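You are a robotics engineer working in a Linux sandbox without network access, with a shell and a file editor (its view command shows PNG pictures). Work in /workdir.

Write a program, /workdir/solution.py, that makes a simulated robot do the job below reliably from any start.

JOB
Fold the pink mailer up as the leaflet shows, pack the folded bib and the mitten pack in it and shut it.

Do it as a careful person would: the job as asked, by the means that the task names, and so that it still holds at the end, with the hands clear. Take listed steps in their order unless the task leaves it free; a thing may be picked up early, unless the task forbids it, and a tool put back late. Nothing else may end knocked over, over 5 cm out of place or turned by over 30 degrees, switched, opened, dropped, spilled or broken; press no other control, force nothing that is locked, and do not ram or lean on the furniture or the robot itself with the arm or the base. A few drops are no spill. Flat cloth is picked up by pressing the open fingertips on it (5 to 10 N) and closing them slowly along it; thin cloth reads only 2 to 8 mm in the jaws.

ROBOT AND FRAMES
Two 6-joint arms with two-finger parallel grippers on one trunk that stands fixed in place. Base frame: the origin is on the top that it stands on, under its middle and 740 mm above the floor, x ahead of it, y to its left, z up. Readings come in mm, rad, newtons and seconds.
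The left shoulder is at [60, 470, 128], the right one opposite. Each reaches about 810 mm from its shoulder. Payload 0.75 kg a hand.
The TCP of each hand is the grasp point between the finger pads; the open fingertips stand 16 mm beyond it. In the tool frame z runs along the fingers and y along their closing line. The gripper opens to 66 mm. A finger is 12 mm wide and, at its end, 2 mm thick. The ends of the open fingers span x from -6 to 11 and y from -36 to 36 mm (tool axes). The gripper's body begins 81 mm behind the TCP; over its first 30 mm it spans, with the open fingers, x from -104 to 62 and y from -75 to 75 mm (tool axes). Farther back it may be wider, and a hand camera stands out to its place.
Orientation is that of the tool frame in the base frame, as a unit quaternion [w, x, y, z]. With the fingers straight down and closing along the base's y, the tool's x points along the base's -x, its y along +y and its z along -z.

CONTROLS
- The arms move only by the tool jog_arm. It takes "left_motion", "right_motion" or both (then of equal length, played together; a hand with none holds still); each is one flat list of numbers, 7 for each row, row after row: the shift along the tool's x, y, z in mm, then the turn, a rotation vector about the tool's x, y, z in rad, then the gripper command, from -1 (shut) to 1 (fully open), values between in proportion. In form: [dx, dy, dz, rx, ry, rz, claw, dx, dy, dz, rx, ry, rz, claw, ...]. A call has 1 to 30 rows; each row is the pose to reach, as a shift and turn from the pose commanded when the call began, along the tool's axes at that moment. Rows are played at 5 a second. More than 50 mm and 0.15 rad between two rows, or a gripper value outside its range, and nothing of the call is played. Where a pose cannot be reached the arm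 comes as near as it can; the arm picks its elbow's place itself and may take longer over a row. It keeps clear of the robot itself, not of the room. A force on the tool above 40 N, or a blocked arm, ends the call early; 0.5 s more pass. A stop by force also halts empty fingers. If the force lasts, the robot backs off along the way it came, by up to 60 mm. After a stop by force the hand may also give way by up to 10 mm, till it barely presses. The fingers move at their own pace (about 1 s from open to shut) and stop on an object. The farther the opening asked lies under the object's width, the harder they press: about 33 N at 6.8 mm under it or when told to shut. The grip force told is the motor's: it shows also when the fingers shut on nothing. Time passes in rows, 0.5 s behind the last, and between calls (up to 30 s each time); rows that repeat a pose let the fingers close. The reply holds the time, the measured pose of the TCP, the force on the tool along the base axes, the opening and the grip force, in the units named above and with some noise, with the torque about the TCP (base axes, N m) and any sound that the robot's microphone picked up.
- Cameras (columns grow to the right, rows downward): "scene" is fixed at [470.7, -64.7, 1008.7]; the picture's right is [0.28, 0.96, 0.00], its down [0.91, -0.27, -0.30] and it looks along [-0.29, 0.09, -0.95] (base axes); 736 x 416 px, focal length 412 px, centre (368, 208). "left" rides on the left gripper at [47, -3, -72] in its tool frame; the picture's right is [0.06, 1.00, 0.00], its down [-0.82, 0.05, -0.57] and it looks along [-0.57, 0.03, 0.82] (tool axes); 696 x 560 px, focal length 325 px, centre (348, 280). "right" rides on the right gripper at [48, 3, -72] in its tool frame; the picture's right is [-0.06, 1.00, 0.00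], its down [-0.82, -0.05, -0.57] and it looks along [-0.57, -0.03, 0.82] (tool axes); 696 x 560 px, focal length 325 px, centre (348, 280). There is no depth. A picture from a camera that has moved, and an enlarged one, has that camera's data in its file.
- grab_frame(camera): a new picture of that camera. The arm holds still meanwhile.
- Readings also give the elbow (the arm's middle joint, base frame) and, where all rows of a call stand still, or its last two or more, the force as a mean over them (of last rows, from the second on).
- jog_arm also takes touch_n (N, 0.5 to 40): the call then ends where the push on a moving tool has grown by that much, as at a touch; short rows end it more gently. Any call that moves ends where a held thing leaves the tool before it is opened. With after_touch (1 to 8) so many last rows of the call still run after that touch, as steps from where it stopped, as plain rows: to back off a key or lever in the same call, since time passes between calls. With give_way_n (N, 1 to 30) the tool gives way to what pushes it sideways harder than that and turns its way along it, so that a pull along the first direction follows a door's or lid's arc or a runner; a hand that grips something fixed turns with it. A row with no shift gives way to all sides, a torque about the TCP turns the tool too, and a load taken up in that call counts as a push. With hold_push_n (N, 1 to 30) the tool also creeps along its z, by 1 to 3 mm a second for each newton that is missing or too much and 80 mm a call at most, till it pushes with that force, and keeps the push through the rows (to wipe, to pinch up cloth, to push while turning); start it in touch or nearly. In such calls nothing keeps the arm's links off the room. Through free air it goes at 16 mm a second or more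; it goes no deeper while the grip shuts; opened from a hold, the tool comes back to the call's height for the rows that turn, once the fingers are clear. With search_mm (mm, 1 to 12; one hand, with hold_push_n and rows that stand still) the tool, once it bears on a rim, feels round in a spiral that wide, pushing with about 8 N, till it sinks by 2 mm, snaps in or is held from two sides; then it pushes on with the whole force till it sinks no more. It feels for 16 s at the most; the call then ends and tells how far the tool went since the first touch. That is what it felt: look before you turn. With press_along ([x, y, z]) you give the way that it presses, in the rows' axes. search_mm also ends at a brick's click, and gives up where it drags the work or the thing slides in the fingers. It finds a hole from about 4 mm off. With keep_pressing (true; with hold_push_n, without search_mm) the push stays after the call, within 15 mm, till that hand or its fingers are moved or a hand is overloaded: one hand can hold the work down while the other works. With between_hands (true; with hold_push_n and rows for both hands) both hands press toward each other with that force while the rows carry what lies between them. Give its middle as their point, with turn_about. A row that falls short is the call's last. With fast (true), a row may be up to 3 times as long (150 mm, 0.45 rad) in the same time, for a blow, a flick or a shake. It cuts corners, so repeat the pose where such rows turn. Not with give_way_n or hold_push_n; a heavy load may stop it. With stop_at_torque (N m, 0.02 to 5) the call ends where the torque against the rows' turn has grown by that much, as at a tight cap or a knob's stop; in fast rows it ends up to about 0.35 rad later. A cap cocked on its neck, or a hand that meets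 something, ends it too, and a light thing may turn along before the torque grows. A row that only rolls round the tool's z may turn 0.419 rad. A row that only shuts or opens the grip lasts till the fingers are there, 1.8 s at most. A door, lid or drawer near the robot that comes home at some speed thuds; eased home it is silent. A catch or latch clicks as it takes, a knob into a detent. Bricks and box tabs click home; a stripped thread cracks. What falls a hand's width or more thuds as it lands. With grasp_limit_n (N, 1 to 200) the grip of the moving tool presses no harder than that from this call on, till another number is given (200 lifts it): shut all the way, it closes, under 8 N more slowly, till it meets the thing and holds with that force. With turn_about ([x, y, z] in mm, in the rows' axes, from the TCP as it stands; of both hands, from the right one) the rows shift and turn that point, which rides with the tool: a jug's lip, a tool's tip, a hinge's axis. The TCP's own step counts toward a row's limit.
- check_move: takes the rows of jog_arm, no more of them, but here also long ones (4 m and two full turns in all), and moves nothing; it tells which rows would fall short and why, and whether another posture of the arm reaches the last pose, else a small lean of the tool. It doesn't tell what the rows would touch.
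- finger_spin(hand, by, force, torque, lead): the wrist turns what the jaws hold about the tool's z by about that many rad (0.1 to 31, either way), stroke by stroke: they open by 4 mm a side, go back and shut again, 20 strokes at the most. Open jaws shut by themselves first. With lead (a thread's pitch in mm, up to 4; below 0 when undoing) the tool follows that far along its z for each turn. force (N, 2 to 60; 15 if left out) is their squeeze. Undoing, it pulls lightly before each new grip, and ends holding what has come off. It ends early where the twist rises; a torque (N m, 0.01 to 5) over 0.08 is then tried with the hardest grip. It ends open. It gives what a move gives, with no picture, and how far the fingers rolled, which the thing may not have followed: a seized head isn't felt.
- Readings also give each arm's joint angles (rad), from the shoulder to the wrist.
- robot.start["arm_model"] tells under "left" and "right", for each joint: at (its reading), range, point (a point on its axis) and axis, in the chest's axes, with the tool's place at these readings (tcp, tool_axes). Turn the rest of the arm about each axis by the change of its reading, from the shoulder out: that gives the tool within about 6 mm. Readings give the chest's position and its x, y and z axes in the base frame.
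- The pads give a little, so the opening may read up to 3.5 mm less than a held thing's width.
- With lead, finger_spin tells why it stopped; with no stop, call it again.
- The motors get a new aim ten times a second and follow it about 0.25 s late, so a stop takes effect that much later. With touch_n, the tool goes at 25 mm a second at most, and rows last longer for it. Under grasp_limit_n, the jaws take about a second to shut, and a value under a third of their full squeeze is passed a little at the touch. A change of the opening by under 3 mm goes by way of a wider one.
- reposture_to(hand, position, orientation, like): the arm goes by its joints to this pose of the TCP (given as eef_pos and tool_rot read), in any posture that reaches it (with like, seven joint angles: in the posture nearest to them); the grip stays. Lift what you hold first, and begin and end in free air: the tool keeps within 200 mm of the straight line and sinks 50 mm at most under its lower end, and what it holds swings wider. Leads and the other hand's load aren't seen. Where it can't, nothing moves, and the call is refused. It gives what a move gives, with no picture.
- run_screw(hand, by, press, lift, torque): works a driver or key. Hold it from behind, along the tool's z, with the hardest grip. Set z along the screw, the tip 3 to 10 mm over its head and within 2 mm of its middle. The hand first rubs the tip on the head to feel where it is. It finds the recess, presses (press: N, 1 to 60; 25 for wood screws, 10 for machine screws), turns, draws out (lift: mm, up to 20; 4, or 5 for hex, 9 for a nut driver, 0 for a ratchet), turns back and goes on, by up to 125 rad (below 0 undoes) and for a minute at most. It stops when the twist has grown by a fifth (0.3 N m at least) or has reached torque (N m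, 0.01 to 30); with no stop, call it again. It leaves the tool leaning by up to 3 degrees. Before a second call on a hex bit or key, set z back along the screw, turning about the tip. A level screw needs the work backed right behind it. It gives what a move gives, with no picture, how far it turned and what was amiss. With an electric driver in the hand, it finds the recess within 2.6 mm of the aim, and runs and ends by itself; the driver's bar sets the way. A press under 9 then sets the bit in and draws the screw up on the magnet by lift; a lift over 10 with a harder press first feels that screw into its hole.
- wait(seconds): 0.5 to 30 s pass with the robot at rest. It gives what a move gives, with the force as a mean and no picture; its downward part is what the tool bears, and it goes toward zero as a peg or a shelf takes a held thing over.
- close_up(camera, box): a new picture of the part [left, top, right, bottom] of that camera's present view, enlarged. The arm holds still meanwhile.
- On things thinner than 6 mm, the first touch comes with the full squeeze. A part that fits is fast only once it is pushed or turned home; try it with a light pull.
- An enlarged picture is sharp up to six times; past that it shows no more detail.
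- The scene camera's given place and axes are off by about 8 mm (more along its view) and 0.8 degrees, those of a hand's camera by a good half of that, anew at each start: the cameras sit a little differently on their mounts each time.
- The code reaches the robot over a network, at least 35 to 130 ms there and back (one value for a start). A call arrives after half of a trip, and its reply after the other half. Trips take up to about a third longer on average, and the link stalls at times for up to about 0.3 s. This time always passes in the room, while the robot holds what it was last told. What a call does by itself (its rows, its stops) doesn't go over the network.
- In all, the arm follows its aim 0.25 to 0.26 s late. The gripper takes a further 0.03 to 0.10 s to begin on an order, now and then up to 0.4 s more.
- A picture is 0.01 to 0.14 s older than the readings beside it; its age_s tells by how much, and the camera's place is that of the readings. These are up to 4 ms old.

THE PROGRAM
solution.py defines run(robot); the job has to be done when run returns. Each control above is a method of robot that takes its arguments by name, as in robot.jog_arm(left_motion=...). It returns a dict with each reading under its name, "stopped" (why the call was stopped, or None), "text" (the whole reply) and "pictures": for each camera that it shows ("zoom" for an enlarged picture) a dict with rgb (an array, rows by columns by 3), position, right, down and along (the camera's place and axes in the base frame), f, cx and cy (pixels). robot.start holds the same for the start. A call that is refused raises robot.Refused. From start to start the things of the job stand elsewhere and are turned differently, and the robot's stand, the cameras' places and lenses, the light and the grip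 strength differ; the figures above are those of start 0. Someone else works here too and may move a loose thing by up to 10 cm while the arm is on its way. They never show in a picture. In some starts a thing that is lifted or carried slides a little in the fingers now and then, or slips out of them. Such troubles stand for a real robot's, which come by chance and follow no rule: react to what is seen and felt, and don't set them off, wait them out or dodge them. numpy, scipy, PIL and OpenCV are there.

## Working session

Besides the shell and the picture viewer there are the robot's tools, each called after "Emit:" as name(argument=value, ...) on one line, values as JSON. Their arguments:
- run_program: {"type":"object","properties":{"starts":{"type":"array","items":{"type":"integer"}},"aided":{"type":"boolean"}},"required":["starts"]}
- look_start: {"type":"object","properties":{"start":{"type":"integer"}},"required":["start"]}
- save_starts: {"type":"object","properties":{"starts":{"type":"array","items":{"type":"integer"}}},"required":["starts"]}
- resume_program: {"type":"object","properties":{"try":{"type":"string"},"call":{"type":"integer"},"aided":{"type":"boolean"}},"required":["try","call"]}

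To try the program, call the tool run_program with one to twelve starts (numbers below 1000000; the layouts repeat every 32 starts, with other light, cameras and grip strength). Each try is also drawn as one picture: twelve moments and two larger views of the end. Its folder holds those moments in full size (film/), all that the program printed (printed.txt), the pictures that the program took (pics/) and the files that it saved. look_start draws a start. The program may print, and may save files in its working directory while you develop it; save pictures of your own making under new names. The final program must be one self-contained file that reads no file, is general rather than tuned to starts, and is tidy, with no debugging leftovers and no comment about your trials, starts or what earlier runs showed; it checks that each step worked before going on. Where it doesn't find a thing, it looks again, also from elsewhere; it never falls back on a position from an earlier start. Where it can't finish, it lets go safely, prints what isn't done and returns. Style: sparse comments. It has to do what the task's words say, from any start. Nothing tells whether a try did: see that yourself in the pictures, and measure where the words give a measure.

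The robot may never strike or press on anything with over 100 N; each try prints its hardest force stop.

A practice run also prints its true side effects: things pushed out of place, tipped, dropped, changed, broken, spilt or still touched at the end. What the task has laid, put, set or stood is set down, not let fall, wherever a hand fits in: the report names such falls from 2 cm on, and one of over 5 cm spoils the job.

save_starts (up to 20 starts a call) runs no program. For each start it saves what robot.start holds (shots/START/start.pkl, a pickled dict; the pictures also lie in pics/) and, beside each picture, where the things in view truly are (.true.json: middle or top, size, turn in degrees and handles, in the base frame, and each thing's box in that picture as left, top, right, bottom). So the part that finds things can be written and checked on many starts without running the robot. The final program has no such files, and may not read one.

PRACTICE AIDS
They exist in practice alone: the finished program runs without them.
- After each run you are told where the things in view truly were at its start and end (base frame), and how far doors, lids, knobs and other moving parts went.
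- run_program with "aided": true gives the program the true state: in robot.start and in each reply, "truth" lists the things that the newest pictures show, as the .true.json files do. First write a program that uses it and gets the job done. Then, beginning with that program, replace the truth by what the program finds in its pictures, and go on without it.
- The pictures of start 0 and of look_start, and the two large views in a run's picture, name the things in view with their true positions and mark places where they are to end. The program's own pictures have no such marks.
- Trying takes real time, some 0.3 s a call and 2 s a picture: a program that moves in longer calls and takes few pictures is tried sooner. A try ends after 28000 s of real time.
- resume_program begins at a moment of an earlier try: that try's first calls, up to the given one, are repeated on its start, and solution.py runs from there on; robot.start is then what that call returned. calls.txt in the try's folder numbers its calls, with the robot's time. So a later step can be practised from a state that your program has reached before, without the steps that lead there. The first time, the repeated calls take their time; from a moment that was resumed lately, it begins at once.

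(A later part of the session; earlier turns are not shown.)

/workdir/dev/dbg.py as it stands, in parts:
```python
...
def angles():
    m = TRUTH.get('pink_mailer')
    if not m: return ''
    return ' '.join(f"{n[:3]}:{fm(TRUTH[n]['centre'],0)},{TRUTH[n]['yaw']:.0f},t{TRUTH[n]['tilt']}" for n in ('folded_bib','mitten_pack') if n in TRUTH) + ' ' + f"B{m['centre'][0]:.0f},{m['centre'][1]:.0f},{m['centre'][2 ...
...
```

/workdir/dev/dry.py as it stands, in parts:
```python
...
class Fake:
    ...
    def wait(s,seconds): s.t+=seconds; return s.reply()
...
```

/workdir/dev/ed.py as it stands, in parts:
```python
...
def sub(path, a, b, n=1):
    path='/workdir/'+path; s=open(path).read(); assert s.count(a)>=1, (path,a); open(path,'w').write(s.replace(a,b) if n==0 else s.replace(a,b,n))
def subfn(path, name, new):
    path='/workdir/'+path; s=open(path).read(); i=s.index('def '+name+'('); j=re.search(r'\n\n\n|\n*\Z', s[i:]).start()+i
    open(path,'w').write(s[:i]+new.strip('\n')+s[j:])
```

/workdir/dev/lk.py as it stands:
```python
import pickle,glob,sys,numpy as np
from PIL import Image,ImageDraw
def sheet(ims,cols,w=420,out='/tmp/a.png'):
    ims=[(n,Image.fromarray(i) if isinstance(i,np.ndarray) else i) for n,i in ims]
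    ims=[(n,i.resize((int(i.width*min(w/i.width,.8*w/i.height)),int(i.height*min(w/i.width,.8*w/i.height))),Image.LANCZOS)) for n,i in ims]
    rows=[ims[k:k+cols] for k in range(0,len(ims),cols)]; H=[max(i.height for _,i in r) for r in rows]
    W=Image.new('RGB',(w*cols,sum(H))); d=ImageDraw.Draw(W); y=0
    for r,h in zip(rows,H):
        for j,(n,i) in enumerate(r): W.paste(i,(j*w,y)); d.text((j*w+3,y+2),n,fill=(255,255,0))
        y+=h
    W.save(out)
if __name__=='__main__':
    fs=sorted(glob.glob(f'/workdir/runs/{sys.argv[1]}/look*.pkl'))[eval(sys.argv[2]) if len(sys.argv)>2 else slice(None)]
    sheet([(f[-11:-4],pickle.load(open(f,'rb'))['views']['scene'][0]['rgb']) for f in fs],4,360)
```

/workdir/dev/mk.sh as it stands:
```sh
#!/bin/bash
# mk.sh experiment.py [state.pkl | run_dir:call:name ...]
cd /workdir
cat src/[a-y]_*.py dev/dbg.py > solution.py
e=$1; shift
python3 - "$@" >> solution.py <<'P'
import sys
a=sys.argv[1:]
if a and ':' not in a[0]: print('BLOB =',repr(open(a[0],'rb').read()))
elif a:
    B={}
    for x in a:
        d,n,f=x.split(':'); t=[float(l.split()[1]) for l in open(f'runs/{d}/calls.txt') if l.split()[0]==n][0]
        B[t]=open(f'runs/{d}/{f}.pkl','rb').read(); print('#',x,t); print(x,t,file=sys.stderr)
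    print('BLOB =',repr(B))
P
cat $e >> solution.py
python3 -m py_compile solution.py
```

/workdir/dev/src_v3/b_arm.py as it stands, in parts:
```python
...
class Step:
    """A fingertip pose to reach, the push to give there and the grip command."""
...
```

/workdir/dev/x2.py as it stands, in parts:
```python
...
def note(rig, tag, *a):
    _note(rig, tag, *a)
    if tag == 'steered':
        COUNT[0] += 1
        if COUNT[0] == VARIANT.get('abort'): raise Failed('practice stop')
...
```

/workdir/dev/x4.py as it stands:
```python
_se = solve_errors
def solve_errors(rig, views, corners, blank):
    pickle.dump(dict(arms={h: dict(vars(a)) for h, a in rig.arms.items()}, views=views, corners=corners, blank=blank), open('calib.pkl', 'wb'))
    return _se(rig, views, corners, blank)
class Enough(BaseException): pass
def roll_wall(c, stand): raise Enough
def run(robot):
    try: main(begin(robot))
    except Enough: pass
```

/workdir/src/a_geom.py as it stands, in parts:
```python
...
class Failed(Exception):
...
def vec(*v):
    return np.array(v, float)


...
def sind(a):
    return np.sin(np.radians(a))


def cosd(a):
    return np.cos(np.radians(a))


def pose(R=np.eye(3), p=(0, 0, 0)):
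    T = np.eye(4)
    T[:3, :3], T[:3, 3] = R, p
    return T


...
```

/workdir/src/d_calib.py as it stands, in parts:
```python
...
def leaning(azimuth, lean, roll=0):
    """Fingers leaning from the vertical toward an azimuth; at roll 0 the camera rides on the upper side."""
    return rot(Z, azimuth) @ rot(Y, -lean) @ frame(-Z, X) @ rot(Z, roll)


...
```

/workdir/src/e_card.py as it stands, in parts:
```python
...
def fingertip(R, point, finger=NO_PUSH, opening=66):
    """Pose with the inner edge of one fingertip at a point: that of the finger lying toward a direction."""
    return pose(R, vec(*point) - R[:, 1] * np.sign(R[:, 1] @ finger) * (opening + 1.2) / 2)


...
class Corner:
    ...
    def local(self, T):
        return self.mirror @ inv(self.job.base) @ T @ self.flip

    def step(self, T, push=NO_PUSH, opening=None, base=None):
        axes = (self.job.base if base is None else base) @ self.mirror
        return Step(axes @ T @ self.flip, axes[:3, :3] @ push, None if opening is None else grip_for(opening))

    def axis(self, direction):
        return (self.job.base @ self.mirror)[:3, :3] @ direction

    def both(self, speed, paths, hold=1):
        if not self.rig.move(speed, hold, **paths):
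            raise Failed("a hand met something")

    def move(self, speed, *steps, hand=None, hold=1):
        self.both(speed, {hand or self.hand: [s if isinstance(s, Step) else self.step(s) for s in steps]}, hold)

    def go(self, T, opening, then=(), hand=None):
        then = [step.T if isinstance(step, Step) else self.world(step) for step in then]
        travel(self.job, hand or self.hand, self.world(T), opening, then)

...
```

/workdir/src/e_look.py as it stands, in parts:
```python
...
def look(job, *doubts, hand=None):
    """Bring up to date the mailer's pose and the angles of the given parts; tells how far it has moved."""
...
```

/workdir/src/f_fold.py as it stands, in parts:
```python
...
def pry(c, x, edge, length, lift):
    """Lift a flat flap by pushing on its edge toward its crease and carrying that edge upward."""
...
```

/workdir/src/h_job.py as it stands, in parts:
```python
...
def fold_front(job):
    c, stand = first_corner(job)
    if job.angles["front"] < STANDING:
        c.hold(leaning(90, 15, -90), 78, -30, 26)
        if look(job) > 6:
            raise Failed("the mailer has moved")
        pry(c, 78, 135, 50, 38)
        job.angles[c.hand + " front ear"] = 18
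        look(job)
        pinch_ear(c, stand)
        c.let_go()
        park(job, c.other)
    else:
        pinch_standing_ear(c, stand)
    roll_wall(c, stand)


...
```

```bash
cd /workdir && for d in runs/063_*; do sed -n '/raise the front/,$p' $d/log.txt; done
```

```text
== raise the front wall (1) call 77 t=172
#82 look x1 208,48,34 ag0.99  | 
down 144.5,-0.8 aim 141.0,1.5 F -1,1,7 head -1.0,1.0,1.0,-1.0,-1.0,1.0 ear 0.0 w 65.9 219.0,45.0,2.0
near 136.5,0.4 aim 137.0,1.5 F 0,3,2 head -1.0,1.0,-1.0,1.0,1.0,-1.0 ear 0.0 w 66.0 219.0,45.0,2.0
edge 132.2,0.6 aim 135.0,1.5 F 0,15,1 head -1.0,1.0,-1.0,1.0,1.0,-1.0 ear 0.0 w 66.1 219.0,45.0,2.0
pry 131.4,0.1 aim 132.2,0.6 F 0,23,11 head -1.0,1.0,-1.0,1.0,-1.0,-1.0 ear -0.0 w 66.1 220.0,44.0,2.0
a0 130.6,0.3 aim 131.4,0.1 F 1,24,10 head -1.0,1.0,-1.0,1.0,-1.0,-1.0 ear 0.0 w 66.1 220.0,43.0,2.0
a1 130.3,0.5 aim 131.4,1.0 F 1,20,-2 head -1.0,-1.0,-1.0,1.0,1.0,-1.0 ear 0.0 w 66.1 220.0,43.0,2.0
a2 130.2,0.7 aim 131.3,1.9 F 2,20,-2 head -1.0,-1.0,-1.0,1.0,1.0,-1.0 ear 0.2 w 66.1 220.0,43.0,2.0
a3 130.0,0.8 aim 131.3,2.7 F 1,19,-3 head -1.0,-1.0,-1.0,1.0,1.0,-1.0 ear 0.4 w 66.1 221.0,43.0,2.0
a4 129.7,1.0 aim 131.2,3.6 F 1,18,-5 head -1.0,-1.0,-1.0,1.0,1.0,-1.0 ear 0.6 w 66.1 221.0,43.0,2.0
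a5 129.7,1.1 aim 131.2,4.5 F 1,17,-4 head -1.0,-1.0,-1.0,1.0,1.0,-1.0 ear 0.7 w 66.1 221.0,43.0,2.0
a6 129.9,1.8 aim 131.1,5.4 F 2,15,-5 head -1.0,-1.0,-1.0,1.0,1.0,-1.0 ear 1.5 w 66.1 221.0,43.0,2.0
a8 129.5,3.2 aim 130.9,7.1 F 1,15,-5 head -1.0,-1.0,-1.0,1.0,1.0,-1.0 ear 3.3 w 66.0 221.0,43.0,2.0
a10 129.5,4.3 aim 130.6,8.8 F 0,16,-5 head -1.0,-1.0,-1.0,1.0,1.0,-1.0 ear 4.7 w 66.1 221.0,43.0,2.0
a13 129.0,6.8 aim 130.1,11.4 F 0,15,-4 head -1.0,-1.0,-1.0,1.0,1.0,-1.0 ear 7.5 w 66.0 221.0,43.0,2.0
a16 128.9,8.5 aim 129.4,13.9 F 1,16,-4 head -1.0,-1.0,-1.0,1.0,1.0,-1.0 ear 9.7 w 66.0 221.0,43.0,2.0
a20 128.0,13.7 aim 128.3,17.2 F 0,15,-2 head -1.0,-1.0,-1.0,1.0,1.0,-1.0 ear 15.6 w 66.0 221.0,43.0,2.0
a26 113.5,27.3 aim 126.3,22.1 F -1,1,-3 head -1.0,-1.0,-1.0,1.0,1.0,-1.0 ear 0.5 w 66.0 221.0,43.0,2.0
a32 113.1,30.3 aim 123.8,26.6 F 0,1,-4 head -1.0,-1.0,-1.0,1.0,1.0,-1.0 ear 0.5 w 66.0 221.0,43.0,2.0
== raise the front wall (1) call 73 t=170
#78 look x1 265,40,3 ag0.99  | 
down 142.9,-0.6 aim 141.0,1.5 F 0,2,4 head 1.0,1.0,0.8,1.0,-1.0,-1.0 ear 0.0 w 65.7 265.0,45.0,2.0
near 136.7,-0.4 aim 137.0,1.5 F -2,6,3 head 1.0,1.0,-1.0,-1.0,0.8,1.0 ear 0.0 w 65.9 265.0,45.0,2.0
edge 135.6,-0.5 aim 135.0,1.5 F -7,24,8 head 1.0,1.0,-1.0,-1.0,1.0,1.0 ear 0.1 w 66.0 265.0,45.0,2.0
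pry 135.2,-0.2 aim 135.6,-0.5 F -2,20,15 head -0.2,1.0,1.0,1.0,-1.0,-1.0 ear 0.1 w 66.0 266.0,45.0,2.0
a0 135.3,-0.1 aim 135.2,-0.2 F -5,22,12 head 0.6,1.0,-0.5,0.2,0.2,0.7 ear 0.1 w 66.0 266.0,45.0,2.0
a1 135.2,0.0 aim 135.2,0.7 F -3,19,0 head 0.6,-1.0,-1.0,-1.0,1.0,1.0 ear 0.2 w 66.0 266.0,45.0,2.0
a2 135.2,0.1 aim 135.2,1.6 F -4,19,-2 head 0.6,-1.0,-1.0,-1.0,1.0,1.0 ear 0.3 w 66.0 266.0,45.0,2.0
a3 135.2,0.5 aim 135.1,2.4 F -3,18,-3 head 0.7,-1.0,-1.0,-1.0,1.0,1.0 ear 0.5 w 66.0 266.0,45.0,2.0
a4 135.1,0.7 aim 135.1,3.3 F -2,17,-4 head 0.8,-1.0,-1.0,-1.0,1.0,1.0 ear 0.7 w 66.0 266.0,45.0,2.0
a5 134.9,0.8 aim 135.0,4.2 F 0,18,-4 head 0.9,-1.0,-1.0,-1.0,1.0,1.0 ear 1.0 w 66.0 266.0,45.0,2.0
a6 134.9,0.9 aim 134.9,5.0 F 0,18,-3 head 1.0,-1.0,-1.0,-1.0,1.0,1.0 ear 1.2 w 66.0 266.0,45.0,2.0
a8 134.8,1.1 aim 134.7,6.8 F 0,17,-3 head 1.0,-1.0,-1.0,-1.0,1.0,1.0 ear 1.4 w 66.0 266.0,45.0,2.0
a10 134.5,2.4 aim 134.5,8.5 F 0,16,-5 head 1.0,-1.0,-1.0,-1.0,1.0,1.0 ear 3.0 w 66.0 266.0,44.0,2.0
a13 134.2,4.4 aim 133.9,11.1 F 0,16,-4 head 1.0,-1.0,-1.0,-1.0,1.0,1.0 ear 5.3 w 65.9 266.0,44.0,2.0
a16 133.9,8.0 aim 133.3,13.6 F -1,17,-2 head 1.0,-1.0,-1.0,-1.0,1.0,1.0 ear 9.2 w 65.9 266.0,44.0,2.0
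a20 133.3,11.4 aim 132.2,16.9 F -2,17,-2 head 1.0,-1.0,-1.0,-1.0,1.0,1.0 ear 13.6 w 65.9 266.0,44.0,2.0
a26 132.2,14.6 aim 130.2,21.7 F -1,16,-1 head 1.0,-1.0,-1.0,-1.0,1.0,1.0 ear 17.5 w 65.9 266.0,44.0,2.0
a32 129.9,20.3 aim 127.6,26.3 F -2,16,2 head 1.0,-1.0,-1.0,-1.0,1.0,1.0 ear 24.7 w 65.9 266.0,44.0,2.0
```

```bash
cd /workdir && cp -r src dev/bak63 && cat > /tmp/e.py <<'E'
import sys; sys.path.insert(0,'dev')
from ed import *
subfn('src/f_fold.py','pry','''def pry(c):
    """Lift a flat ear by pushing on its edge toward its crease and carrying that edge upward."""
    arm, holder, name = c.rig[c.hand], c.rig[c.other], c.hand + " front ear"
    held, edge, length = Step(holder.target, holder.push), 135, 50

    def at(y, z):
        return fingertip(leaning(-90, 20, 90), (78, y, z), -Z)

    def reached():
        return (c.local(arm.tip) - at(0, 0))[1:3, 3]

    def braced(step, force):
        return {c.hand: [step], c.other: [Step(held.T, held.push + force * c.axis(Y))]}

    def arc(a):
        return c.step(at(y + length * (cosd(a) - 1), z + length * sind(a)), -13 * vec(0, cosd(a), sind(a)))

    for _ in range(5):
        if look(c.job) > 6:
            raise Failed("the mailer has moved")
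        c.go(at(edge + 12, 36), 66)
        look(c.job, name, hand=c.hand)
        if c.job.angles[name] > 9:
            return
        c.move(50, at(edge + 8, 7), c.step(at(edge + 6, 0), -6 * Z)); note(c.rig, "down", c.hand, reached())
        c.move(20, c.step(at(edge + 2, 0), vec(0, -5, -8)))
        c.both(15, braced(c.step(at(edge, 0), vec(0, -12, -8)), 4))
        note(c.rig, "edge", c.hand, reached())
        c.move(15, c.step(at(*reached()), vec(0, -13, -3)))
        y, z = reached()
        note(c.rig, "pry", c.hand, reached())
        c.move(15, arc(0), arc(6), hold=0)
        c.move(35, *map(arc, np.linspace(6, 38, 6)))
        note(c.rig, "pried", c.hand)
        c.job.robot.wait(seconds=1.5)
        end = c.local(arm.target)
        c.both(50, braced(c.step(end), 0))
        c.move(70, pose(p=(0, 10, 5)) @ end, at(edge + 12, 36))
    raise Failed("the ear stays down")
''')
sub('src/h_job.py','''        if look(job) > 6:
            raise Failed("the mailer has moved")
        pry(c, 78, 135, 50, 38)
        job.angles[c.hand + " front ear"] = 18
        look(job)
''','''        pry(c)
''')
E
python3 /tmp/e.py && dev/mk.sh dev/x4.py && cat dev/ed.py
```

```text
import re
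def sub(path, a, b, n=1):
    path='/workdir/'+path; s=open(path).read(); assert s.count(a)>=1, (path,a); open(path,'w').write(s.replace(a,b) if n==0 else s.replace(a,b,n))
def subfn(path, name, new):
    path='/workdir/'+path; s=open(path).read(); i=s.index('def '+name+'('); j=re.search(r'\n\n\n|\n*\Z', s[i:]).start()+i
    open(path,'w').write(s[:i]+new.strip('\n')+s[j:])
```

Emit:
run_program(starts=[64,91,15], aided=true)

```text
start 64: the program ran to its end; ended at 255 s after 119 calls; force stops 0; side effects: gift box right front ear is still touched; picture: runs/064_start64/film.png
truly, at the start (base frame, mm): pink mailer middle [220.0, 46.0, 2.0], turned 124.0 degrees; folded bib middle [203.0, -349.0, 9.0], turned 58.0 degrees; mitten pack middle [119.0, 347.0, 9.0], turned -138.0 degrees; pink mailer left inner wall middle [325.0, -111.0, 2.0], turned to 0.0 degrees (shut 90.0, open 0.0); pink mailer left wall top middle [306.0, -83.0, 2.0], turned to 0.0 degrees (shut 90.0, open 0.0); pink mailer left outer wall middle [286.0, -54.0, 2.0], turned to -0.0 degrees (shut 90.0, open 0.0); pink mailer left front ear middle [350.0, 2.0, 2.0], turned to -0.0 degrees (shut 90.0, open 0.0); pink mailer left back ear middle [210.0, -91.0, 2.0], turned to 0.0 degrees (shut 90.0, open 0.0); pink mailer front wall middle [290.0, 93.0, 2.0], turned to 0.0 degrees (shut 90.0, open 0.0); pink mailer right front ear middle [229.0, 183.0, 2.0], turned to -0.0 degrees (shut 90.0, open 0.0); pink mailer back wall middle [148.0, -2.0, 2.0], turned to -0.0 degrees (shut 90.0, open 0.0); pink mailer left lid wing middle [135.0, -132.0, 2.0], turned to 0.0 degrees (shut 90.0, open 0.0); pink mailer lid middle [79.0, -49.0, 2.0], turned to -0.0 degrees (shut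 90.0, open 0.0); pink mailer right outer wall middle [153.0, 145.0, 2.0], turned to -0.0 degrees (shut 90.0, open 0.0); pink mailer right inner wall middle [114.0, 203.0, 2.0], turned to 0.0 degrees (shut 90.0, open 0.0); pink mailer right back ear middle [89.0, 89.0, 2.0], turned to 0.0 degrees (shut 90.0, open 0.0)
truly, at the end (base frame, mm): pink mailer middle [222.0, 41.0, 2.0], turned 124.0 degrees; folded bib middle [232.0, -451.0, 9.0], turned -1.0 degrees; pink mailer inside top [219.0, 39.0, 3.0], turned 124.0 degrees; mitten pack middle [240.0, 450.0, 9.0], turned 0.0 degrees; pink mailer right front ear middle [234.0, 174.0, 17.0], turned to 40.6 degrees (shut 90.0, open 0.0); pink mailer right outer wall middle [155.0, 141.0, 2.0], turned to 0.1 degrees (shut 90.0, open 0.0); pink mailer right wall top middle [135.0, 170.0, 2.0], turned to -0.0 degrees (shut 90.0, open 0.0); pink mailer front wall middle [292.0, 89.0, 2.0], turned to -0.2 degrees (shut 90.0, open 0.0); pink mailer right inner wall middle [116.0, 198.0, 2.0], turned to -0.0 degrees (shut 90.0, open 0.0); pink mailer right back ear middle [91.0, 85.0, 2.0], turned to -0.0 degrees (shut 90.0, open 0.0); pink mailer back wall middle [151.0, -6.0, 2.0], turned to -0.0 degrees (shut 90.0, open 0.0); pink mailer left front ear middle [352.0, -2.0, 2.0], turned to 0.2 degrees (shut 90.0, open 0.0); pink mailer left outer wall middle [289.0, -58.0, 2.0], turned to 0.1 degrees (shut 90.0, open 0.0); pink mailer right lid wing middle [25.0, 30.0, 2.0], turned to -0.0 degrees (shut 90.0, open 0.0); pink mailer left wall top middle [308.0, -87.0, 2.0], turned to -0.0 degrees (shut 90.0, open 0.0); pink mailer left back ear middle [213.0, -96.0, 2.0], turned to -0.0 degrees (shut 90.0, open 0.0)
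truly, parts that move: pink mailer left inner wall turns from 90 (shut) to 0 (open) degrees: 0 at the start, 0 to 0 on the way, -0 at the end; pink mailer left wall top turns from 90 (shut) to 0 (open) degrees: 0 at the start, 0 to 0 on the way, -0 at the end; pink mailer left outer wall turns from 90 (shut) to 0 (open) degrees: -0 at the start, -0 to 0.1 on the way, 0.1 at the end; pink mailer left front ear turns from 90 (shut) to 0 (open) degrees: -0 at the start, -0 to 0.2 on the way, 0.2 at the end; pink mailer left back ear turns from 90 (shut) to 0 (open) degrees: 0 at the start, 0 to 0 on the way, -0 at the end; pink mailer front wall turns from 90 (shut) to 0 (open) degrees: 0 at the start, -0.2 to 0.1 on the way, -0.2 at the end; pink mailer right front ear turns from 90 (shut) to 0 (open) degrees: -0 at the start, -0 to 48.2 on the way, 40.6 at the end; pink mailer back wall turns from 90 (shut) to 0 (open) degrees: -0 at the start, -0.1 to -0 on the way, -0 at the end

start 91: the program ran to its end; ended at 636 s after 276 calls; force stops 0; side effects: none; picture: runs/064_start91/film.png
truly, at the start (base frame, mm): pink mailer middle [214.0, -49.0, 2.0], turned 85.0 degrees; folded bib middle [210.0, -365.0, 9.0], turned -110.0 degrees; pink mailer inside top [210.0, -48.0, 3.0], turned 85.0 degrees; pink mailer right front ear middle [308.0, 52.0, 2.0], turned to -0.0 degrees (shut 90.0, open 0.0); pink mailer right wall top middle [229.0, 105.0, 2.0], turned to 0.0 degrees (shut 90.0, open 0.0); pink mailer right outer wall middle [226.0, 71.0, 2.0], turned to -0.0 degrees (shut 90.0, open 0.0); pink mailer left front ear middle [288.0, -165.0, 2.0], turned to -0.0 degrees (shut 90.0, open 0.0); pink mailer right inner wall middle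 [232.0, 140.0, 2.0], turned to 0.0 degrees (shut 90.0, open 0.0); pink mailer front wall middle [299.0, -57.0, 2.0], turned to 0.0 degrees (shut 90.0, open 0.0); pink mailer left outer wall middle [203.0, -168.0, 2.0], turned to -0.0 degrees (shut 90.0, open 0.0); pink mailer left wall top middle [200.0, -203.0, 2.0], turned to 0.0 degrees (shut 90.0, open 0.0); pink mailer left inner wall middle [197.0, -237.0, 2.0], turned to 0.0 degrees (shut 90.0, open 0.0); pink mailer right back ear middle [141.0, 67.0, 2.0], turned to 0.0 degrees (shut 90.0, open 0.0); pink mailer left back ear middle [120.0, -149.0, 2.0], turned to 0.0 degrees (shut 90.0, open 0.0); pink mailer back wall middle [129.0, -41.0, 2.0], turned to -0.0 degrees (shut 90.0, open 0.0); pink mailer right lid wing middle [55.0, 67.0, 2.0], turned to 0.0 degrees (shut 90.0, open 0.0)
truly, at the end (base frame, mm): pink mailer middle [215.0, -4.0, 2.0], turned 90.0 degrees; folded bib middle [237.0, -450.0, 9.0], turned -180.0 degrees; pink mailer inside top [211.0, -4.0, 3.0], turned 90.0 degrees; mitten pack middle [235.0, 453.0, 9.0], turned -179.0 degrees; pink mailer left inner wall middle [215.0, -194.0, 2.0], turned to -0.0 degrees (shut 90.0, open 0.0); pink mailer right inner wall middle [216.0, 185.0, 2.0], turned to -0.0 degrees (shut 90.0, open 0.0); pink mailer left wall top middle [215.0, -159.0, 2.0], turned to -0.0 degrees (shut 90.0, open 0.0); pink mailer right wall top middle [215.0, 150.0, 2.0], turned to -0.0 degrees (shut 90.0, open 0.0); pink mailer left front ear middle [299.0, -105.0, 20.0], turned to 49.3 degrees (shut 90.0, open 0.0); pink mailer left outer wall middle [215.0, -125.0, 2.0], turned to 0.0 degrees (shut 90.0, open 0.0); pink mailer right outer wall middle [215.0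, 116.0, 2.0], turned to 0.0 degrees (shut 90.0, open 0.0); pink mailer right front ear middle [299.0, 104.0, 2.0], turned to 0.1 degrees (shut 90.0, open 0.0); pink mailer left back ear middle [131.0, -113.0, 2.0], turned to 0.1 degrees (shut 90.0, open 0.0); pink mailer right back ear middle [131.0, 104.0, 2.0], turned to 0.1 degrees (shut 90.0, open 0.0)
truly, parts that move: pink mailer right front ear turns from 90 (shut) to 0 (open) degrees: -0 at the start, -0 to 0.1 on the way, 0.1 at the end; pink mailer right wall top turns from 90 (shut) to 0 (open) degrees: 0 at the start, -0.1 to 0 on the way, -0 at the end; pink mailer right outer wall turns from 90 (shut) to 0 (open) degrees: -0 at the start, -0 to 0.8 on the way, 0 at the end; pink mailer left front ear turns from 90 (shut) to 0 (open) degrees: -0 at the start, -0 to 87.6 on the way, 49.3 at the end; pink mailer right inner wall turns from 90 (shut) to 0 (open) degrees: 0 at the start, -0.1 to 0 on the way, -0 at the end; pink mailer front wall turns from 90 (shut) to 0 (open) degrees: 0 at the start, 0 to 0.1 on the way, 0 at the end; pink mailer left outer wall turns from 90 (shut) to 0 (open) degrees: -0 at the start, -0 to 0.1 on the way, 0 at the end; pink mailer left wall top turns from 90 (shut) to 0 (open) degrees: 0 at the start, 0 to 0 on the way, -0 at the end

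start 15: the program ran to its end; ended at 574 s after 251 calls; force stops 1, the hardest at 40 N; side effects: none; picture: runs/064_start15/film.png
truly, at the start (base frame, mm): pink mailer middle [172.0, 68.0, 2.0], turned 121.0 degrees; folded bib middle [102.0, -304.0, 9.0], turned -60.0 degrees; pink mailer inside top [169.0, 66.0, 3.0], turned 121.0 degrees; mitten pack middle [288.0, 310.0, 9.0], turned -11.0 degrees; pink mailer left front ear middle [300.0, 18.0, 2.0], turned to -0.0 degrees (shut 90.0, open 0.0); pink mailer left inner wall middle [269.0, -94.0, 2.0], turned to 0.0 degrees (shut 90.0, open 0.0); pink mailer left wall top middle [252.0, -64.0, 2.0], turned to 0.0 degrees (shut 90.0, open 0.0); pink mailer left outer wall middle [234.0, -35.0, 2.0], turned to -0.0 degrees (shut 90.0, open 0.0); pink mailer front wall middle [246.0, 112.0, 2.0], turned to 0.0 degrees (shut 90.0, open 0.0); pink mailer left back ear middle [156.0, -68.0, 2.0], turned to 0.0 degrees (shut 90.0, open 0.0); pink mailer right front ear middle [189.0, 205.0, 2.0], turned to -0.0 degrees (shut 90.0, open 0.0); pink mailer back wall middle [99.0, 25.0, 2.0], turned to -0.0 degrees (shut 90.0, open 0.0); pink mailer left lid wing middle [78.0, -105.0, 2.0], turned to 0.0 degrees (shut 90.0, open 0.0); pink mailer right outer wall middle [111.0, 171.0, 2.0], turned to -0.0 degrees (shut 90.0, open 0.0); pink mailer right wall top middle [93.0, 201.0, 2.0], turned to 0.0 degrees (shut 90.0, open 0.0); pink mailer lid middle [27.0, -19.0, 2.0], turned to -0.0 degrees (shut 90.0, open 0.0)
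truly, at the end (base frame, mm): pink mailer middle [187.0, 26.0, 2.0], turned 115.0 degrees; folded bib middle [225.0, -452.0, 9.0], turned 180.0 degrees; pink mailer inside top [184.0, 24.0, 3.0], turned 115.0 degrees; pink mailer right front ear middle [221.0, 152.0, 20.0], turned to 51.0 degrees (shut 90.0, open 0.0); pink mailer left inner wall middle [268.0, -145.0, 2.0], turned to -0.0 degrees (shut 90.0, open 0.0); pink mailer right inner wall middle [107.0, 197.0, 2.0], turned to 0.0 degrees (shut 90.0, open 0.0); pink mailer right wall top middle [122.0, 166.0, 2.0], turned to 0.0 degrees (shut 90.0, open 0.0); pink mailer left wall top middle [253.0, -114.0, 2.0], turned to -0.0 degrees (shut 90.0, open 0.0); pink mailer right outer wall middle [136.0, 135.0, 2.0], turned to 0.1 degrees (shut 90.0, open 0.0); pink mailer left back ear middle [157.0, -108.0, 2.0], turned to 0.1 degrees (shut 90.0, open 0.0); pink mailer left outer wall middle [238.0, -83.0, 2.0], turned to 0.0 degrees (shut 90.0, open 0.0); pink mailer front wall middle [264.0, 62.0, 2.0], turned to 0.0 degrees (shut 90.0, open 0.0); pink mailer left lid wing middle [76.0, -137.0, 2.0], turned to 0.1 degrees (shut 90.0, open 0.0); pink mailer left front ear middle [310.0, -37.0, 2.0], turned to 0.1 degrees (shut 90.0, open 0.0)
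truly, parts that move: pink mailer left front ear turns from 90 (shut) to 0 (open) degrees: -0 at the start, -0 to 0.1 on the way, 0.1 at the end; pink mailer left inner wall turns from 90 (shut) to 0 (open) degrees: 0 at the start, 0 to 0 on the way, -0 at the end; pink mailer left wall top turns from 90 (shut) to 0 (open) degrees: 0 at the start, 0 to 0 on the way, -0 at the end; pink mailer left outer wall turns from 90 (shut) to 0 (open) degrees: -0 at the start, -0 to 0.1 on the way, 0 at the end; pink mailer front wall turns from 90 (shut) to 0 (open) degrees: 0 at the start, 0 to 0.1 on the way, 0 at the end; pink mailer left back ear turns from 90 (shut) to 0 (open) degrees: 0 at the start, 0 to 0.1 on the way, 0.1 at the end; pink mailer right front ear turns from 90 (shut) to 0 (open) degrees: -0 at the start, -0 to 96.8 on the way, 51 at the end; pink mailer back wall turns from 90 (shut) to 0 (open) degrees: -0 at the start, -0.1 to -0 on the way, 0 at the end
```

```bash
cd /workdir && for d in runs/064_*; do echo $d; sed -n '/raise the front/,$p' $d/log.txt; done
```

```text
runs/064_start15
== raise the front wall (1) call 74 t=154
#79 look x1 173,69,31 ag0.98  | 
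#81 look x1 171,69,29 ag0.93 lfe=-2 | 
#82 down l 78,109,11 e 3,5,0 P 0,0,-6 F19/28 145.9,-0.4 | 
   STOP stopped in row 3 (left hand): the force on the tool passed its limit at 40 N (the readings are from after the stop); the commanded pose is now the mea
raise the front wall: a hand met something
#87 withdrawn l 80,125,73 e -2,3,-2 P 0,0,0 F3/5 | 
#90 withdrawn r 78,-45,66 e 0,-1,-2 P 0,0,0 F3/4 w30 | B175,62,2 30°
#95 look x1 176,64,30 ag0.99 front=3 | 
== raise the front wall (2) call 95 t=199
#100 look x1 176,64,30 ag0.98  | B176,62,2
#102 look x1 177,64,29 ag0.93 lfe=-3 | 
#103 down l 78,109,11 e 1,5,-1 P 0,0,-6 F21/27 145.9,-0.5 | 
#105 edge l 78,103,11 e 0,-1,0 P 0,-12,-8 F25/28 134.2,0.4 | 
#106 pry l 78,103,12 e 0,-1,0 P 0,-13,-3 F28/32 132.9,0.3 | B176,61,2
#108 pried l 78,91,43 e 0,1,-1 P 0,-10,-8 F17/32 | Rfront_ear=37
#112 look x1 178,63,30 ag0.97  !lfe-3/17 | Rfront_ear=17
#114 look x1 181,58,30 ag0.92 lfe=3 ERR 3.7,-4.0,-0.1 | 
#115 down l 78,109,11 e 1,4,0 P 0,0,-6 F17/30 145.4,-0.4 | 
#117 edge l 78,103,11 e 1,-12,5 P 0,-12,-8 F5/27 123.1,4.7 | Rfront_ear=24
#118 pry l 78,92,16 e 0,-19,10 P 0,-13,-3 F6/27 104.5,14.7 | Rfront_ear=50
#120 pried l 78,62,57 e 1,-9,2 P 0,-10,-8 F4/28 | Rfront_ear=92
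#124 look x1 177,63,30 ag0.96  !lfe3/51 | Rfront_ear=51
#126 look x1 176,61,28 ag0.92 lfe=52 | 
raise the front wall: the left hand missed the card
#137 withdrawn l 109,138,57 e 1,-1,0 P 0,0,0 F4/28 w30 | 
#140 withdrawn r 76,-43,65 e -1,0,4 P 0,0,0 F3/3 w30 | B177,56,2 29°
#145 look x1 178,58,29 ag0.99 front=5 | 
== raise the front wall (3) call 145 t=312
#150 look x1 179,58,29 ag0.99  | 
#152 look x1 182,54,29 ag0.92 lfe=49 ERR 3.7,-3.5,0.1 | 
raise the front wall: the left hand missed the card
#163 withdrawn l 108,138,57 e 0,1,1 P 0,0,0 F4/27 w30 | 
#166 withdrawn r 76,-44,65 e 0,1,2 P 0,0,0 F4/3 w30 | B180,48,2 28°
#171 look x1 182,51,28 ag0.99 front=6 | 
== raise the front wall (4) call 171 t=377
#176 look x1 182,49,28 ag0.99  | 
#178 look x1 180,48,26 ag0.91 lfe=51 | 
raise the front wall: the left hand missed the card
#189 withdrawn l 107,138,57 e 1,-1,1 P 0,0,0 F5/27 w30 | 
#192 withdrawn r 78,-43,65 e -1,1,2 P 0,0,0 F4/3 w30 | B183,41,2 27°
#197 look x1 184,43,27 ag0.99 front=5 | 
== raise the front wall (5) call 197 t=442
#202 look x1 184,43,27 ag0.99  | 
#204 look x1 185,40,26 ag0.91 lfe=50 ERR 1.2,-2.4,-0.5 | 
raise the front wall: the left hand missed the card
#216 withdrawn l 108,138,58 e 0,0,0 P 0,0,0 F5/28 w30 | 
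#219 withdrawn r 77,-45,65 e -1,-1,1 P 0,0,0 F3/3 w30 | B185,33,2 26°
#224 look x1 186,35,26 ag0.99 front=6 | 
== raise the front wall (6) call 224 t=508
#229 look x1 186,35,26 ag0.99  | 
#231 look x1 185,31,24 ag0.90 lfe=49 ERR -0.9,-3.2,-1.4 | 
raise the front wall: the left hand missed the card
#243 withdrawn l 107,138,57 e 0,-1,1 P 0,0,0 F6/26 w30 | 
#246 withdrawn r 77,-44,65 e -1,0,1 P 0,0,0 F3/4 w30 | B187,26,2 25°
#251 look x1 189,27,25 ag0.99 front=6 | 
== raise the front wall (7) call 251 t=574
Not done: raise the front wall, raise the back wall, fold in the ears, lock the left side, lock the right side, pack the bib, pack the mitten pack, crease the flap and the left wing, crease the flap and the right wing, shut the lid
runs/064_start64
== raise the front wall (1) call 77 t=166
#82 look x1 209,48,34 ag0.99  | 
#84 look x1 203,46,31 ag0.85 lfe=1 ERR -4.8,-1.7,-2.5 | 
#85 down l 78,109,11 e 1,5,-1 P 0,0,-6 F16/25 146.3,-1.2 | B219,46,2
#87 edge l 78,103,11 e 1,-2,0 P 0,-12,-8 F24/28 133.3,-0.2 | B219,45,2
#88 pry l 78,102,11 e 2,-1,0 P 0,-13,-3 F24/29 132.0,0.1 | B220,44,2
#90 pried l 78,90,42 e 1,-7,1 P 0,-10,-8 F3/27 | Rfront_ear=2
#94 look x1 210,46,34 ag0.99  | 
#96 look x1 208,42,32 ag0.91 lfe=1 ERR 0.4,-3.9,-1.9 | 
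#97 down l 78,109,11 e 1,4,-1 P 0,0,-6 F14/25 145.3,-1.0 | 
#99 edge l 78,103,11 e 2,-1,0 P 0,-12,-8 F22/26 134.2,-0.3 | 
#100 pry l 78,103,11 e 2,-1,0 P 0,-13,-3 F23/26 133.4,0.0 | B220,43,2
#102 pried l 78,91,42 e 1,-6,0 P 0,-10,-8 F4/30 | B221,42,2 Rfront_ear=47
#106 look x1 209,45,34 ag0.99  !lfe1/23 | Rfront_ear=23
#108 look x1 209,43,32 ag0.92 lfe=22 ERR -0.1,-0.8,-1.6 | 
#117 pinched l 87,99,14 e 0,0,1 P 0,0,0 F8/27 w2 | Rfront_ear=40
runs/064_start91
== raise the front wall (1) call 77 t=165
#82 look x1 208,-50,-6 ag0.99  | 
#84 look x1 208,-49,-5 ag0.94 rfe=-2 | 
#85 down r 78,-109,11 e -2,-3,-1 P 0,0,-6 F23/14 144.4,-1.0 | 
#87 edge r 78,-103,11 e -1,0,-1 P 0,12,-8 F28/21 134.9,-0.6 | 
#88 pry r 78,-103,11 e -1,0,0 P 0,13,-3 F29/25 134.7,-0.6 | 
#90 pried r 78,-93,42 e -7,11,0 P 0,10,-8 F29/3 | 
#94 look x1 209,-50,-6 ag0.99  | 
#96 look x1 210,-48,-5 ag0.94 rfe=-3 | 
#97 down r 78,-109,11 e -1,-3,-1 P 0,0,-6 F25/15 144.1,-0.9 | 
#99 edge r 78,-103,11 e 0,1,-1 P 0,12,-8 F28/21 134.5,-0.6 | 
#100 pry r 78,-103,11 e 0,0,0 P 0,13,-3 F28/24 134.0,-0.5 | B215,-48,2
#102 pried r 78,-92,42 e 0,-2,-3 P 0,10,-8 F28/15 | Lfront_ear=34 Router=1
#106 look x1 209,-49,-6 ag0.99  !rfe-3/16 | Lfront_ear=16
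#108 look x1 209,-45,-5 ag0.93 rfe=2 ERR -0.6,3.4,1.0 | 
#109 down r 78,-109,11 e -1,-3,-1 P 0,0,-6 F24/13 144.0,-0.9 | 
#111 edge r 78,-103,11 e -6,10,0 P 0,12,-8 F28/5 124.8,0.1 | Lfront_ear=20
#112 pry r 78,-93,12 e -4,16,5 P 0,13,-3 F29/6 108.5,5.5 | Lfront_ear=43
#114 pried r 78,-66,48 e -7,9,-3 P 0,10,-8 F29/5 | Lfront_ear=86
#118 look x1 209,-49,-6 ag0.99  !rfe2/47 | Lfront_ear=47
#120 look x1 208,-47,-5 ag0.94 rfe=47 | 
raise the front wall: the right hand missed the card
#132 withdrawn r 108,-140,56 e 0,0,-1 P 0,0,0 F26/3 w30 | Lfront_ear=48
#135 withdrawn l 78,45,65 e 0,0,0 P 0,0,0 F3/4 w30 | B216,-40,2 -4°
#140 look x1 211,-41,-5 ag0.99 front=-1 | 
== raise the front wall (2) call 140 t=292
#145 look x1 211,-41,-5 ag0.99  | 
#147 look x1 209,-36,-3 ag0.93 rfe=45 ERR -1.3,4.4,1.4 | 
raise the front wall: the right hand missed the card
#159 withdrawn r 109,-139,56 e -1,0,-1 P 0,0,0 F25/3 w30 | B216,-39,2
#162 withdrawn l 78,44,65 e 1,-1,0 P 0,0,0 F3/3 w30 | B217,-33,2 -3°
#167 look x1 211,-34,-4 ag0.99 front=-1 | 
== raise the front wall (3) call 167 t=358
#172 look x1 211,-33,-4 ag0.99  | 
#174 look x1 209,-31,-3 ag0.94 rfe=47 ERR -2.2,3.0,1.0 | 
raise the front wall: the right hand missed the card
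#186 withdrawn r 110,-141,56 e 0,-1,-2 P 0,0,0 F25/4 w30 | B216,-32,2 Lfront_ear=49
#189 withdrawn l 77,43,65 e 1,1,0 P 0,0,0 F4/2 w30 | B216,-25,2 -2°
#194 look x1 210,-26,-3 ag0.99 front=-2 | 
== raise the front wall (4) call 194 t=427
#199 look x1 211,-26,-3 ag0.99  | 
#201 look x1 211,-25,-3 ag0.94 rfe=49 | 
raise the front wall: the right hand missed the card
#213 withdrawn r 110,-140,56 e -1,0,0 P 0,0,0 F24/4 w30 | 
#216 withdrawn l 77,43,66 e 2,0,1 P 0,0,0 F3/3 w30 | B216,-18,2
#221 look x1 211,-18,-2 ag0.99 front=4 | 
== raise the front wall (5) call 221 t=496
#226 look x1 211,-20,-2 ag0.99  | 
#228 look x1 212,-18,-2 ag0.93 rfe=50 | 
raise the front wall: the right hand missed the card
#240 withdrawn r 109,-140,57 e -1,-2,0 P 0,0,0 F24/3 w30 | 
#243 withdrawn l 77,46,65 e -1,0,1 P 0,0,0 F3/2 w30 | B216,-11,2 -1°
#249 look x2 210,-12,-1 ag0.99 front=1 | 
== raise the front wall (6) call 249 t=566
#254 look x1 210,-13,-1 ag0.99  | 
#256 look x1 209,-11,0 ag0.93 rfe=49 | 
raise the front wall: the right hand missed the card
#268 withdrawn r 110,-140,55 e -1,1,0 P 0,0,0 F26/3 w30 | 
#271 withdrawn l 77,45,66 e 0,-1,1 P 0,0,0 F3/3 w30 | B215,-4,2 0°
#276 look x1 210,-5,0 ag0.99 front=-2 | 
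== raise the front wall (7) call 276 t=636
Not done: raise the front wall, raise the back wall, fold in the ears, lock the left side, lock the right side, pack the bib, pack the mitten pack, crease the flap and the left wing, crease the flap and the right wing, shut the lid
```

```bash
cd /workdir && cat dev/v5.py dev/load.py; ls runs/064_start15/see* runs/064_start91/see* runs/064_start64/see*; python3 dev/v5.py 064_15_114 064_91_108 064_64_84 064_64_96
```

```text
exec(open('/workdir/dev/load.py').read())
def overlay(e,x,rgb):
    c=e.draw(x); im=cv2.resize(rgb,c.shape[::-1],interpolation=cv2.INTER_AREA).copy()
    b=cv2.morphologyEx((c>0).astype('u1'),cv2.MORPH_GRADIENT,np.ones((2,2)))>0
    im[b]=(0,255,255); im[c==2]=(0,255,0); return im
ims=[]
for a in sys.argv[1:]:
    r,s,n=a.split('_'); d=pickle.load(open(f'/workdir/runs/{r}_start{s}/see{n}.pkl','rb')); (p,cam,g,doubts,held,*more),_=d['fits'][0]; t=d['true']
    x,ag=fit_mailer(p,cam,g.copy(),doubts,held,*more)
    print(a,np.round(x),np.round(t),np.round(g),sep='\n')
    e=Evidence(p,cam,(*g[:2],30),1.0); ys,xs=np.nonzero(e.draw(t)+e.draw(x)); cut=(slice(max(ys.min()-12,0),ys.max()+12),slice(max(xs.min()-12,0),xs.max()+12))
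    f=np.clip(np.dstack([e.face*.35+.4+e.edge*.2,e.face*.35+.4,e.face*.35+.4]),0,1)
    ims+=[(f'{a} fit {e.score(x):.1f}',overlay(e,x,p['rgb'])[cut]),(f'true {e.score(t):.1f}',overlay(e,t,p['rgb'])[cut]),('ev',(f*255).astype('u1')[cut])]
sheet(ims,3,400)
import glob,pickle,sys,time
sys.path.insert(0,'/workdir/dev')
exec(''.join(open(f).read() for f in sorted(glob.glob('/workdir/src/[a-y]_*.py'))))
from lk import sheet
np.set_printoptions(precision=2,suppress=True,linewidth=200)
def note(*a): pass
runs/064_start15/see043.pkl
runs/064_start15/see074.pkl
runs/064_start15/see079.pkl
runs/064_start15/see081.pkl
runs/064_start15/see095.pkl
runs/064_start15/see100.pkl
runs/064_start15/see102.pkl
runs/064_start15/see112.pkl
runs/064_start15/see114.pkl
runs/064_start15/see124.pkl
runs/064_start15/see126.pkl
runs/064_start15/see145.pkl
runs/064_start15/see150.pkl
runs/064_start15/see152.pkl
runs/064_start15/see171.pkl
runs/064_start15/see176.pkl
runs/064_start15/see178.pkl
runs/064_start15/see197.pkl
runs/064_start15/see202.pkl
runs/064_start15/see204.pkl
runs/064_start15/see224.pkl
runs/064_start15/see229.pkl
runs/064_start15/see231.pkl
runs/064_start15/see251.pkl
runs/064_start64/see044.pkl
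runs/064_start64/see077.pkl
runs/064_start64/see082.pkl
runs/064_start64/see084.pkl
runs/064_start64/see094.pkl
runs/064_start64/see096.pkl
runs/064_start64/see106.pkl
runs/064_start64/see108.pkl
runs/064_start91/see044.pkl
runs/064_start91/see077.pkl
runs/064_start91/see082.pkl
runs/064_start91/see084.pkl
runs/064_start91/see094.pkl
runs/064_start91/see096.pkl
runs/064_start91/see106.pkl
runs/064_start91/see108.pkl
runs/064_start91/see118.pkl
runs/064_start91/see120.pkl
runs/064_start91/see140.pkl
runs/064_start91/see145.pkl
runs/064_start91/see147.pkl
runs/064_start91/see167.pkl
runs/064_start91/see172.pkl
runs/064_start91/see174.pkl
runs/064_start91/see194.pkl
runs/064_start91/see199.pkl
runs/064_start91/see201.pkl
runs/064_start91/see221.pkl
runs/064_start91/see226.pkl
runs/064_start91/see228.pkl
runs/064_start91/see249.pkl
runs/064_start91/see254.pkl
runs/064_start91/see256.pkl
runs/064_start91/see276.pkl
064_15_114
[180.  57.  29.   0.   0.   3.   0.   5.   0.   0.   0.   0.   0.   0.   0.   0.   0.   0.   0.]
[177.  63.  30.  -0.  -0.   0.  -0.  17.   0.   0.   0.  -0.  -0.   0.   0.   0.   0.  -0.  -0.]
[181.  58.  30.   0.   0.   3.   0.  -3.   0.   0.   0.   0.   0.   0.   0.   0.   0.   0.   0.]
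064_91_108
[209. -46.  -5.   0.   0.   0.   0.   0.   0.   0.   0.   0.   0.   5.   0.   0.   0.   0.   0.]
[209. -49.  -6.  -0.  -0.   0.  -0.   0.   0.   0.   1.  -0.  -0.  16.  -0.   0.   0.  -0.  -0.]
[209. -45.  -5.   0.   0.   0.   0.   0.   0.   0.   0.   0.   0.  -3.   0.   0.   0.   0.   0.]Traceback (most recent call last):
  File "/workdir/dev/v5.py", line 8, in <module>
    r,s,n=a.split('_'); d=pickle.load(open(f'/workdir/runs/{r}_start{s}/see{n}.pkl','rb')); (p,cam,g,doubts,held,*more),_=d['fits'][0]; t=d['true']
                                      ~~~~^^^^^^^^^^^^^^^^^^^^^^^^^^^^^^^^^^^^^^^^^^^^^^^
FileNotFoundError: [Errno 2] No such file or directory: '/workdir/runs/064_start64/see84.pkl'
```

```bash
cd /workdir && python3 dev/v5.py 064_15_114 064_91_108 064_64_084 >/dev/null
```

```text
(no output)
```

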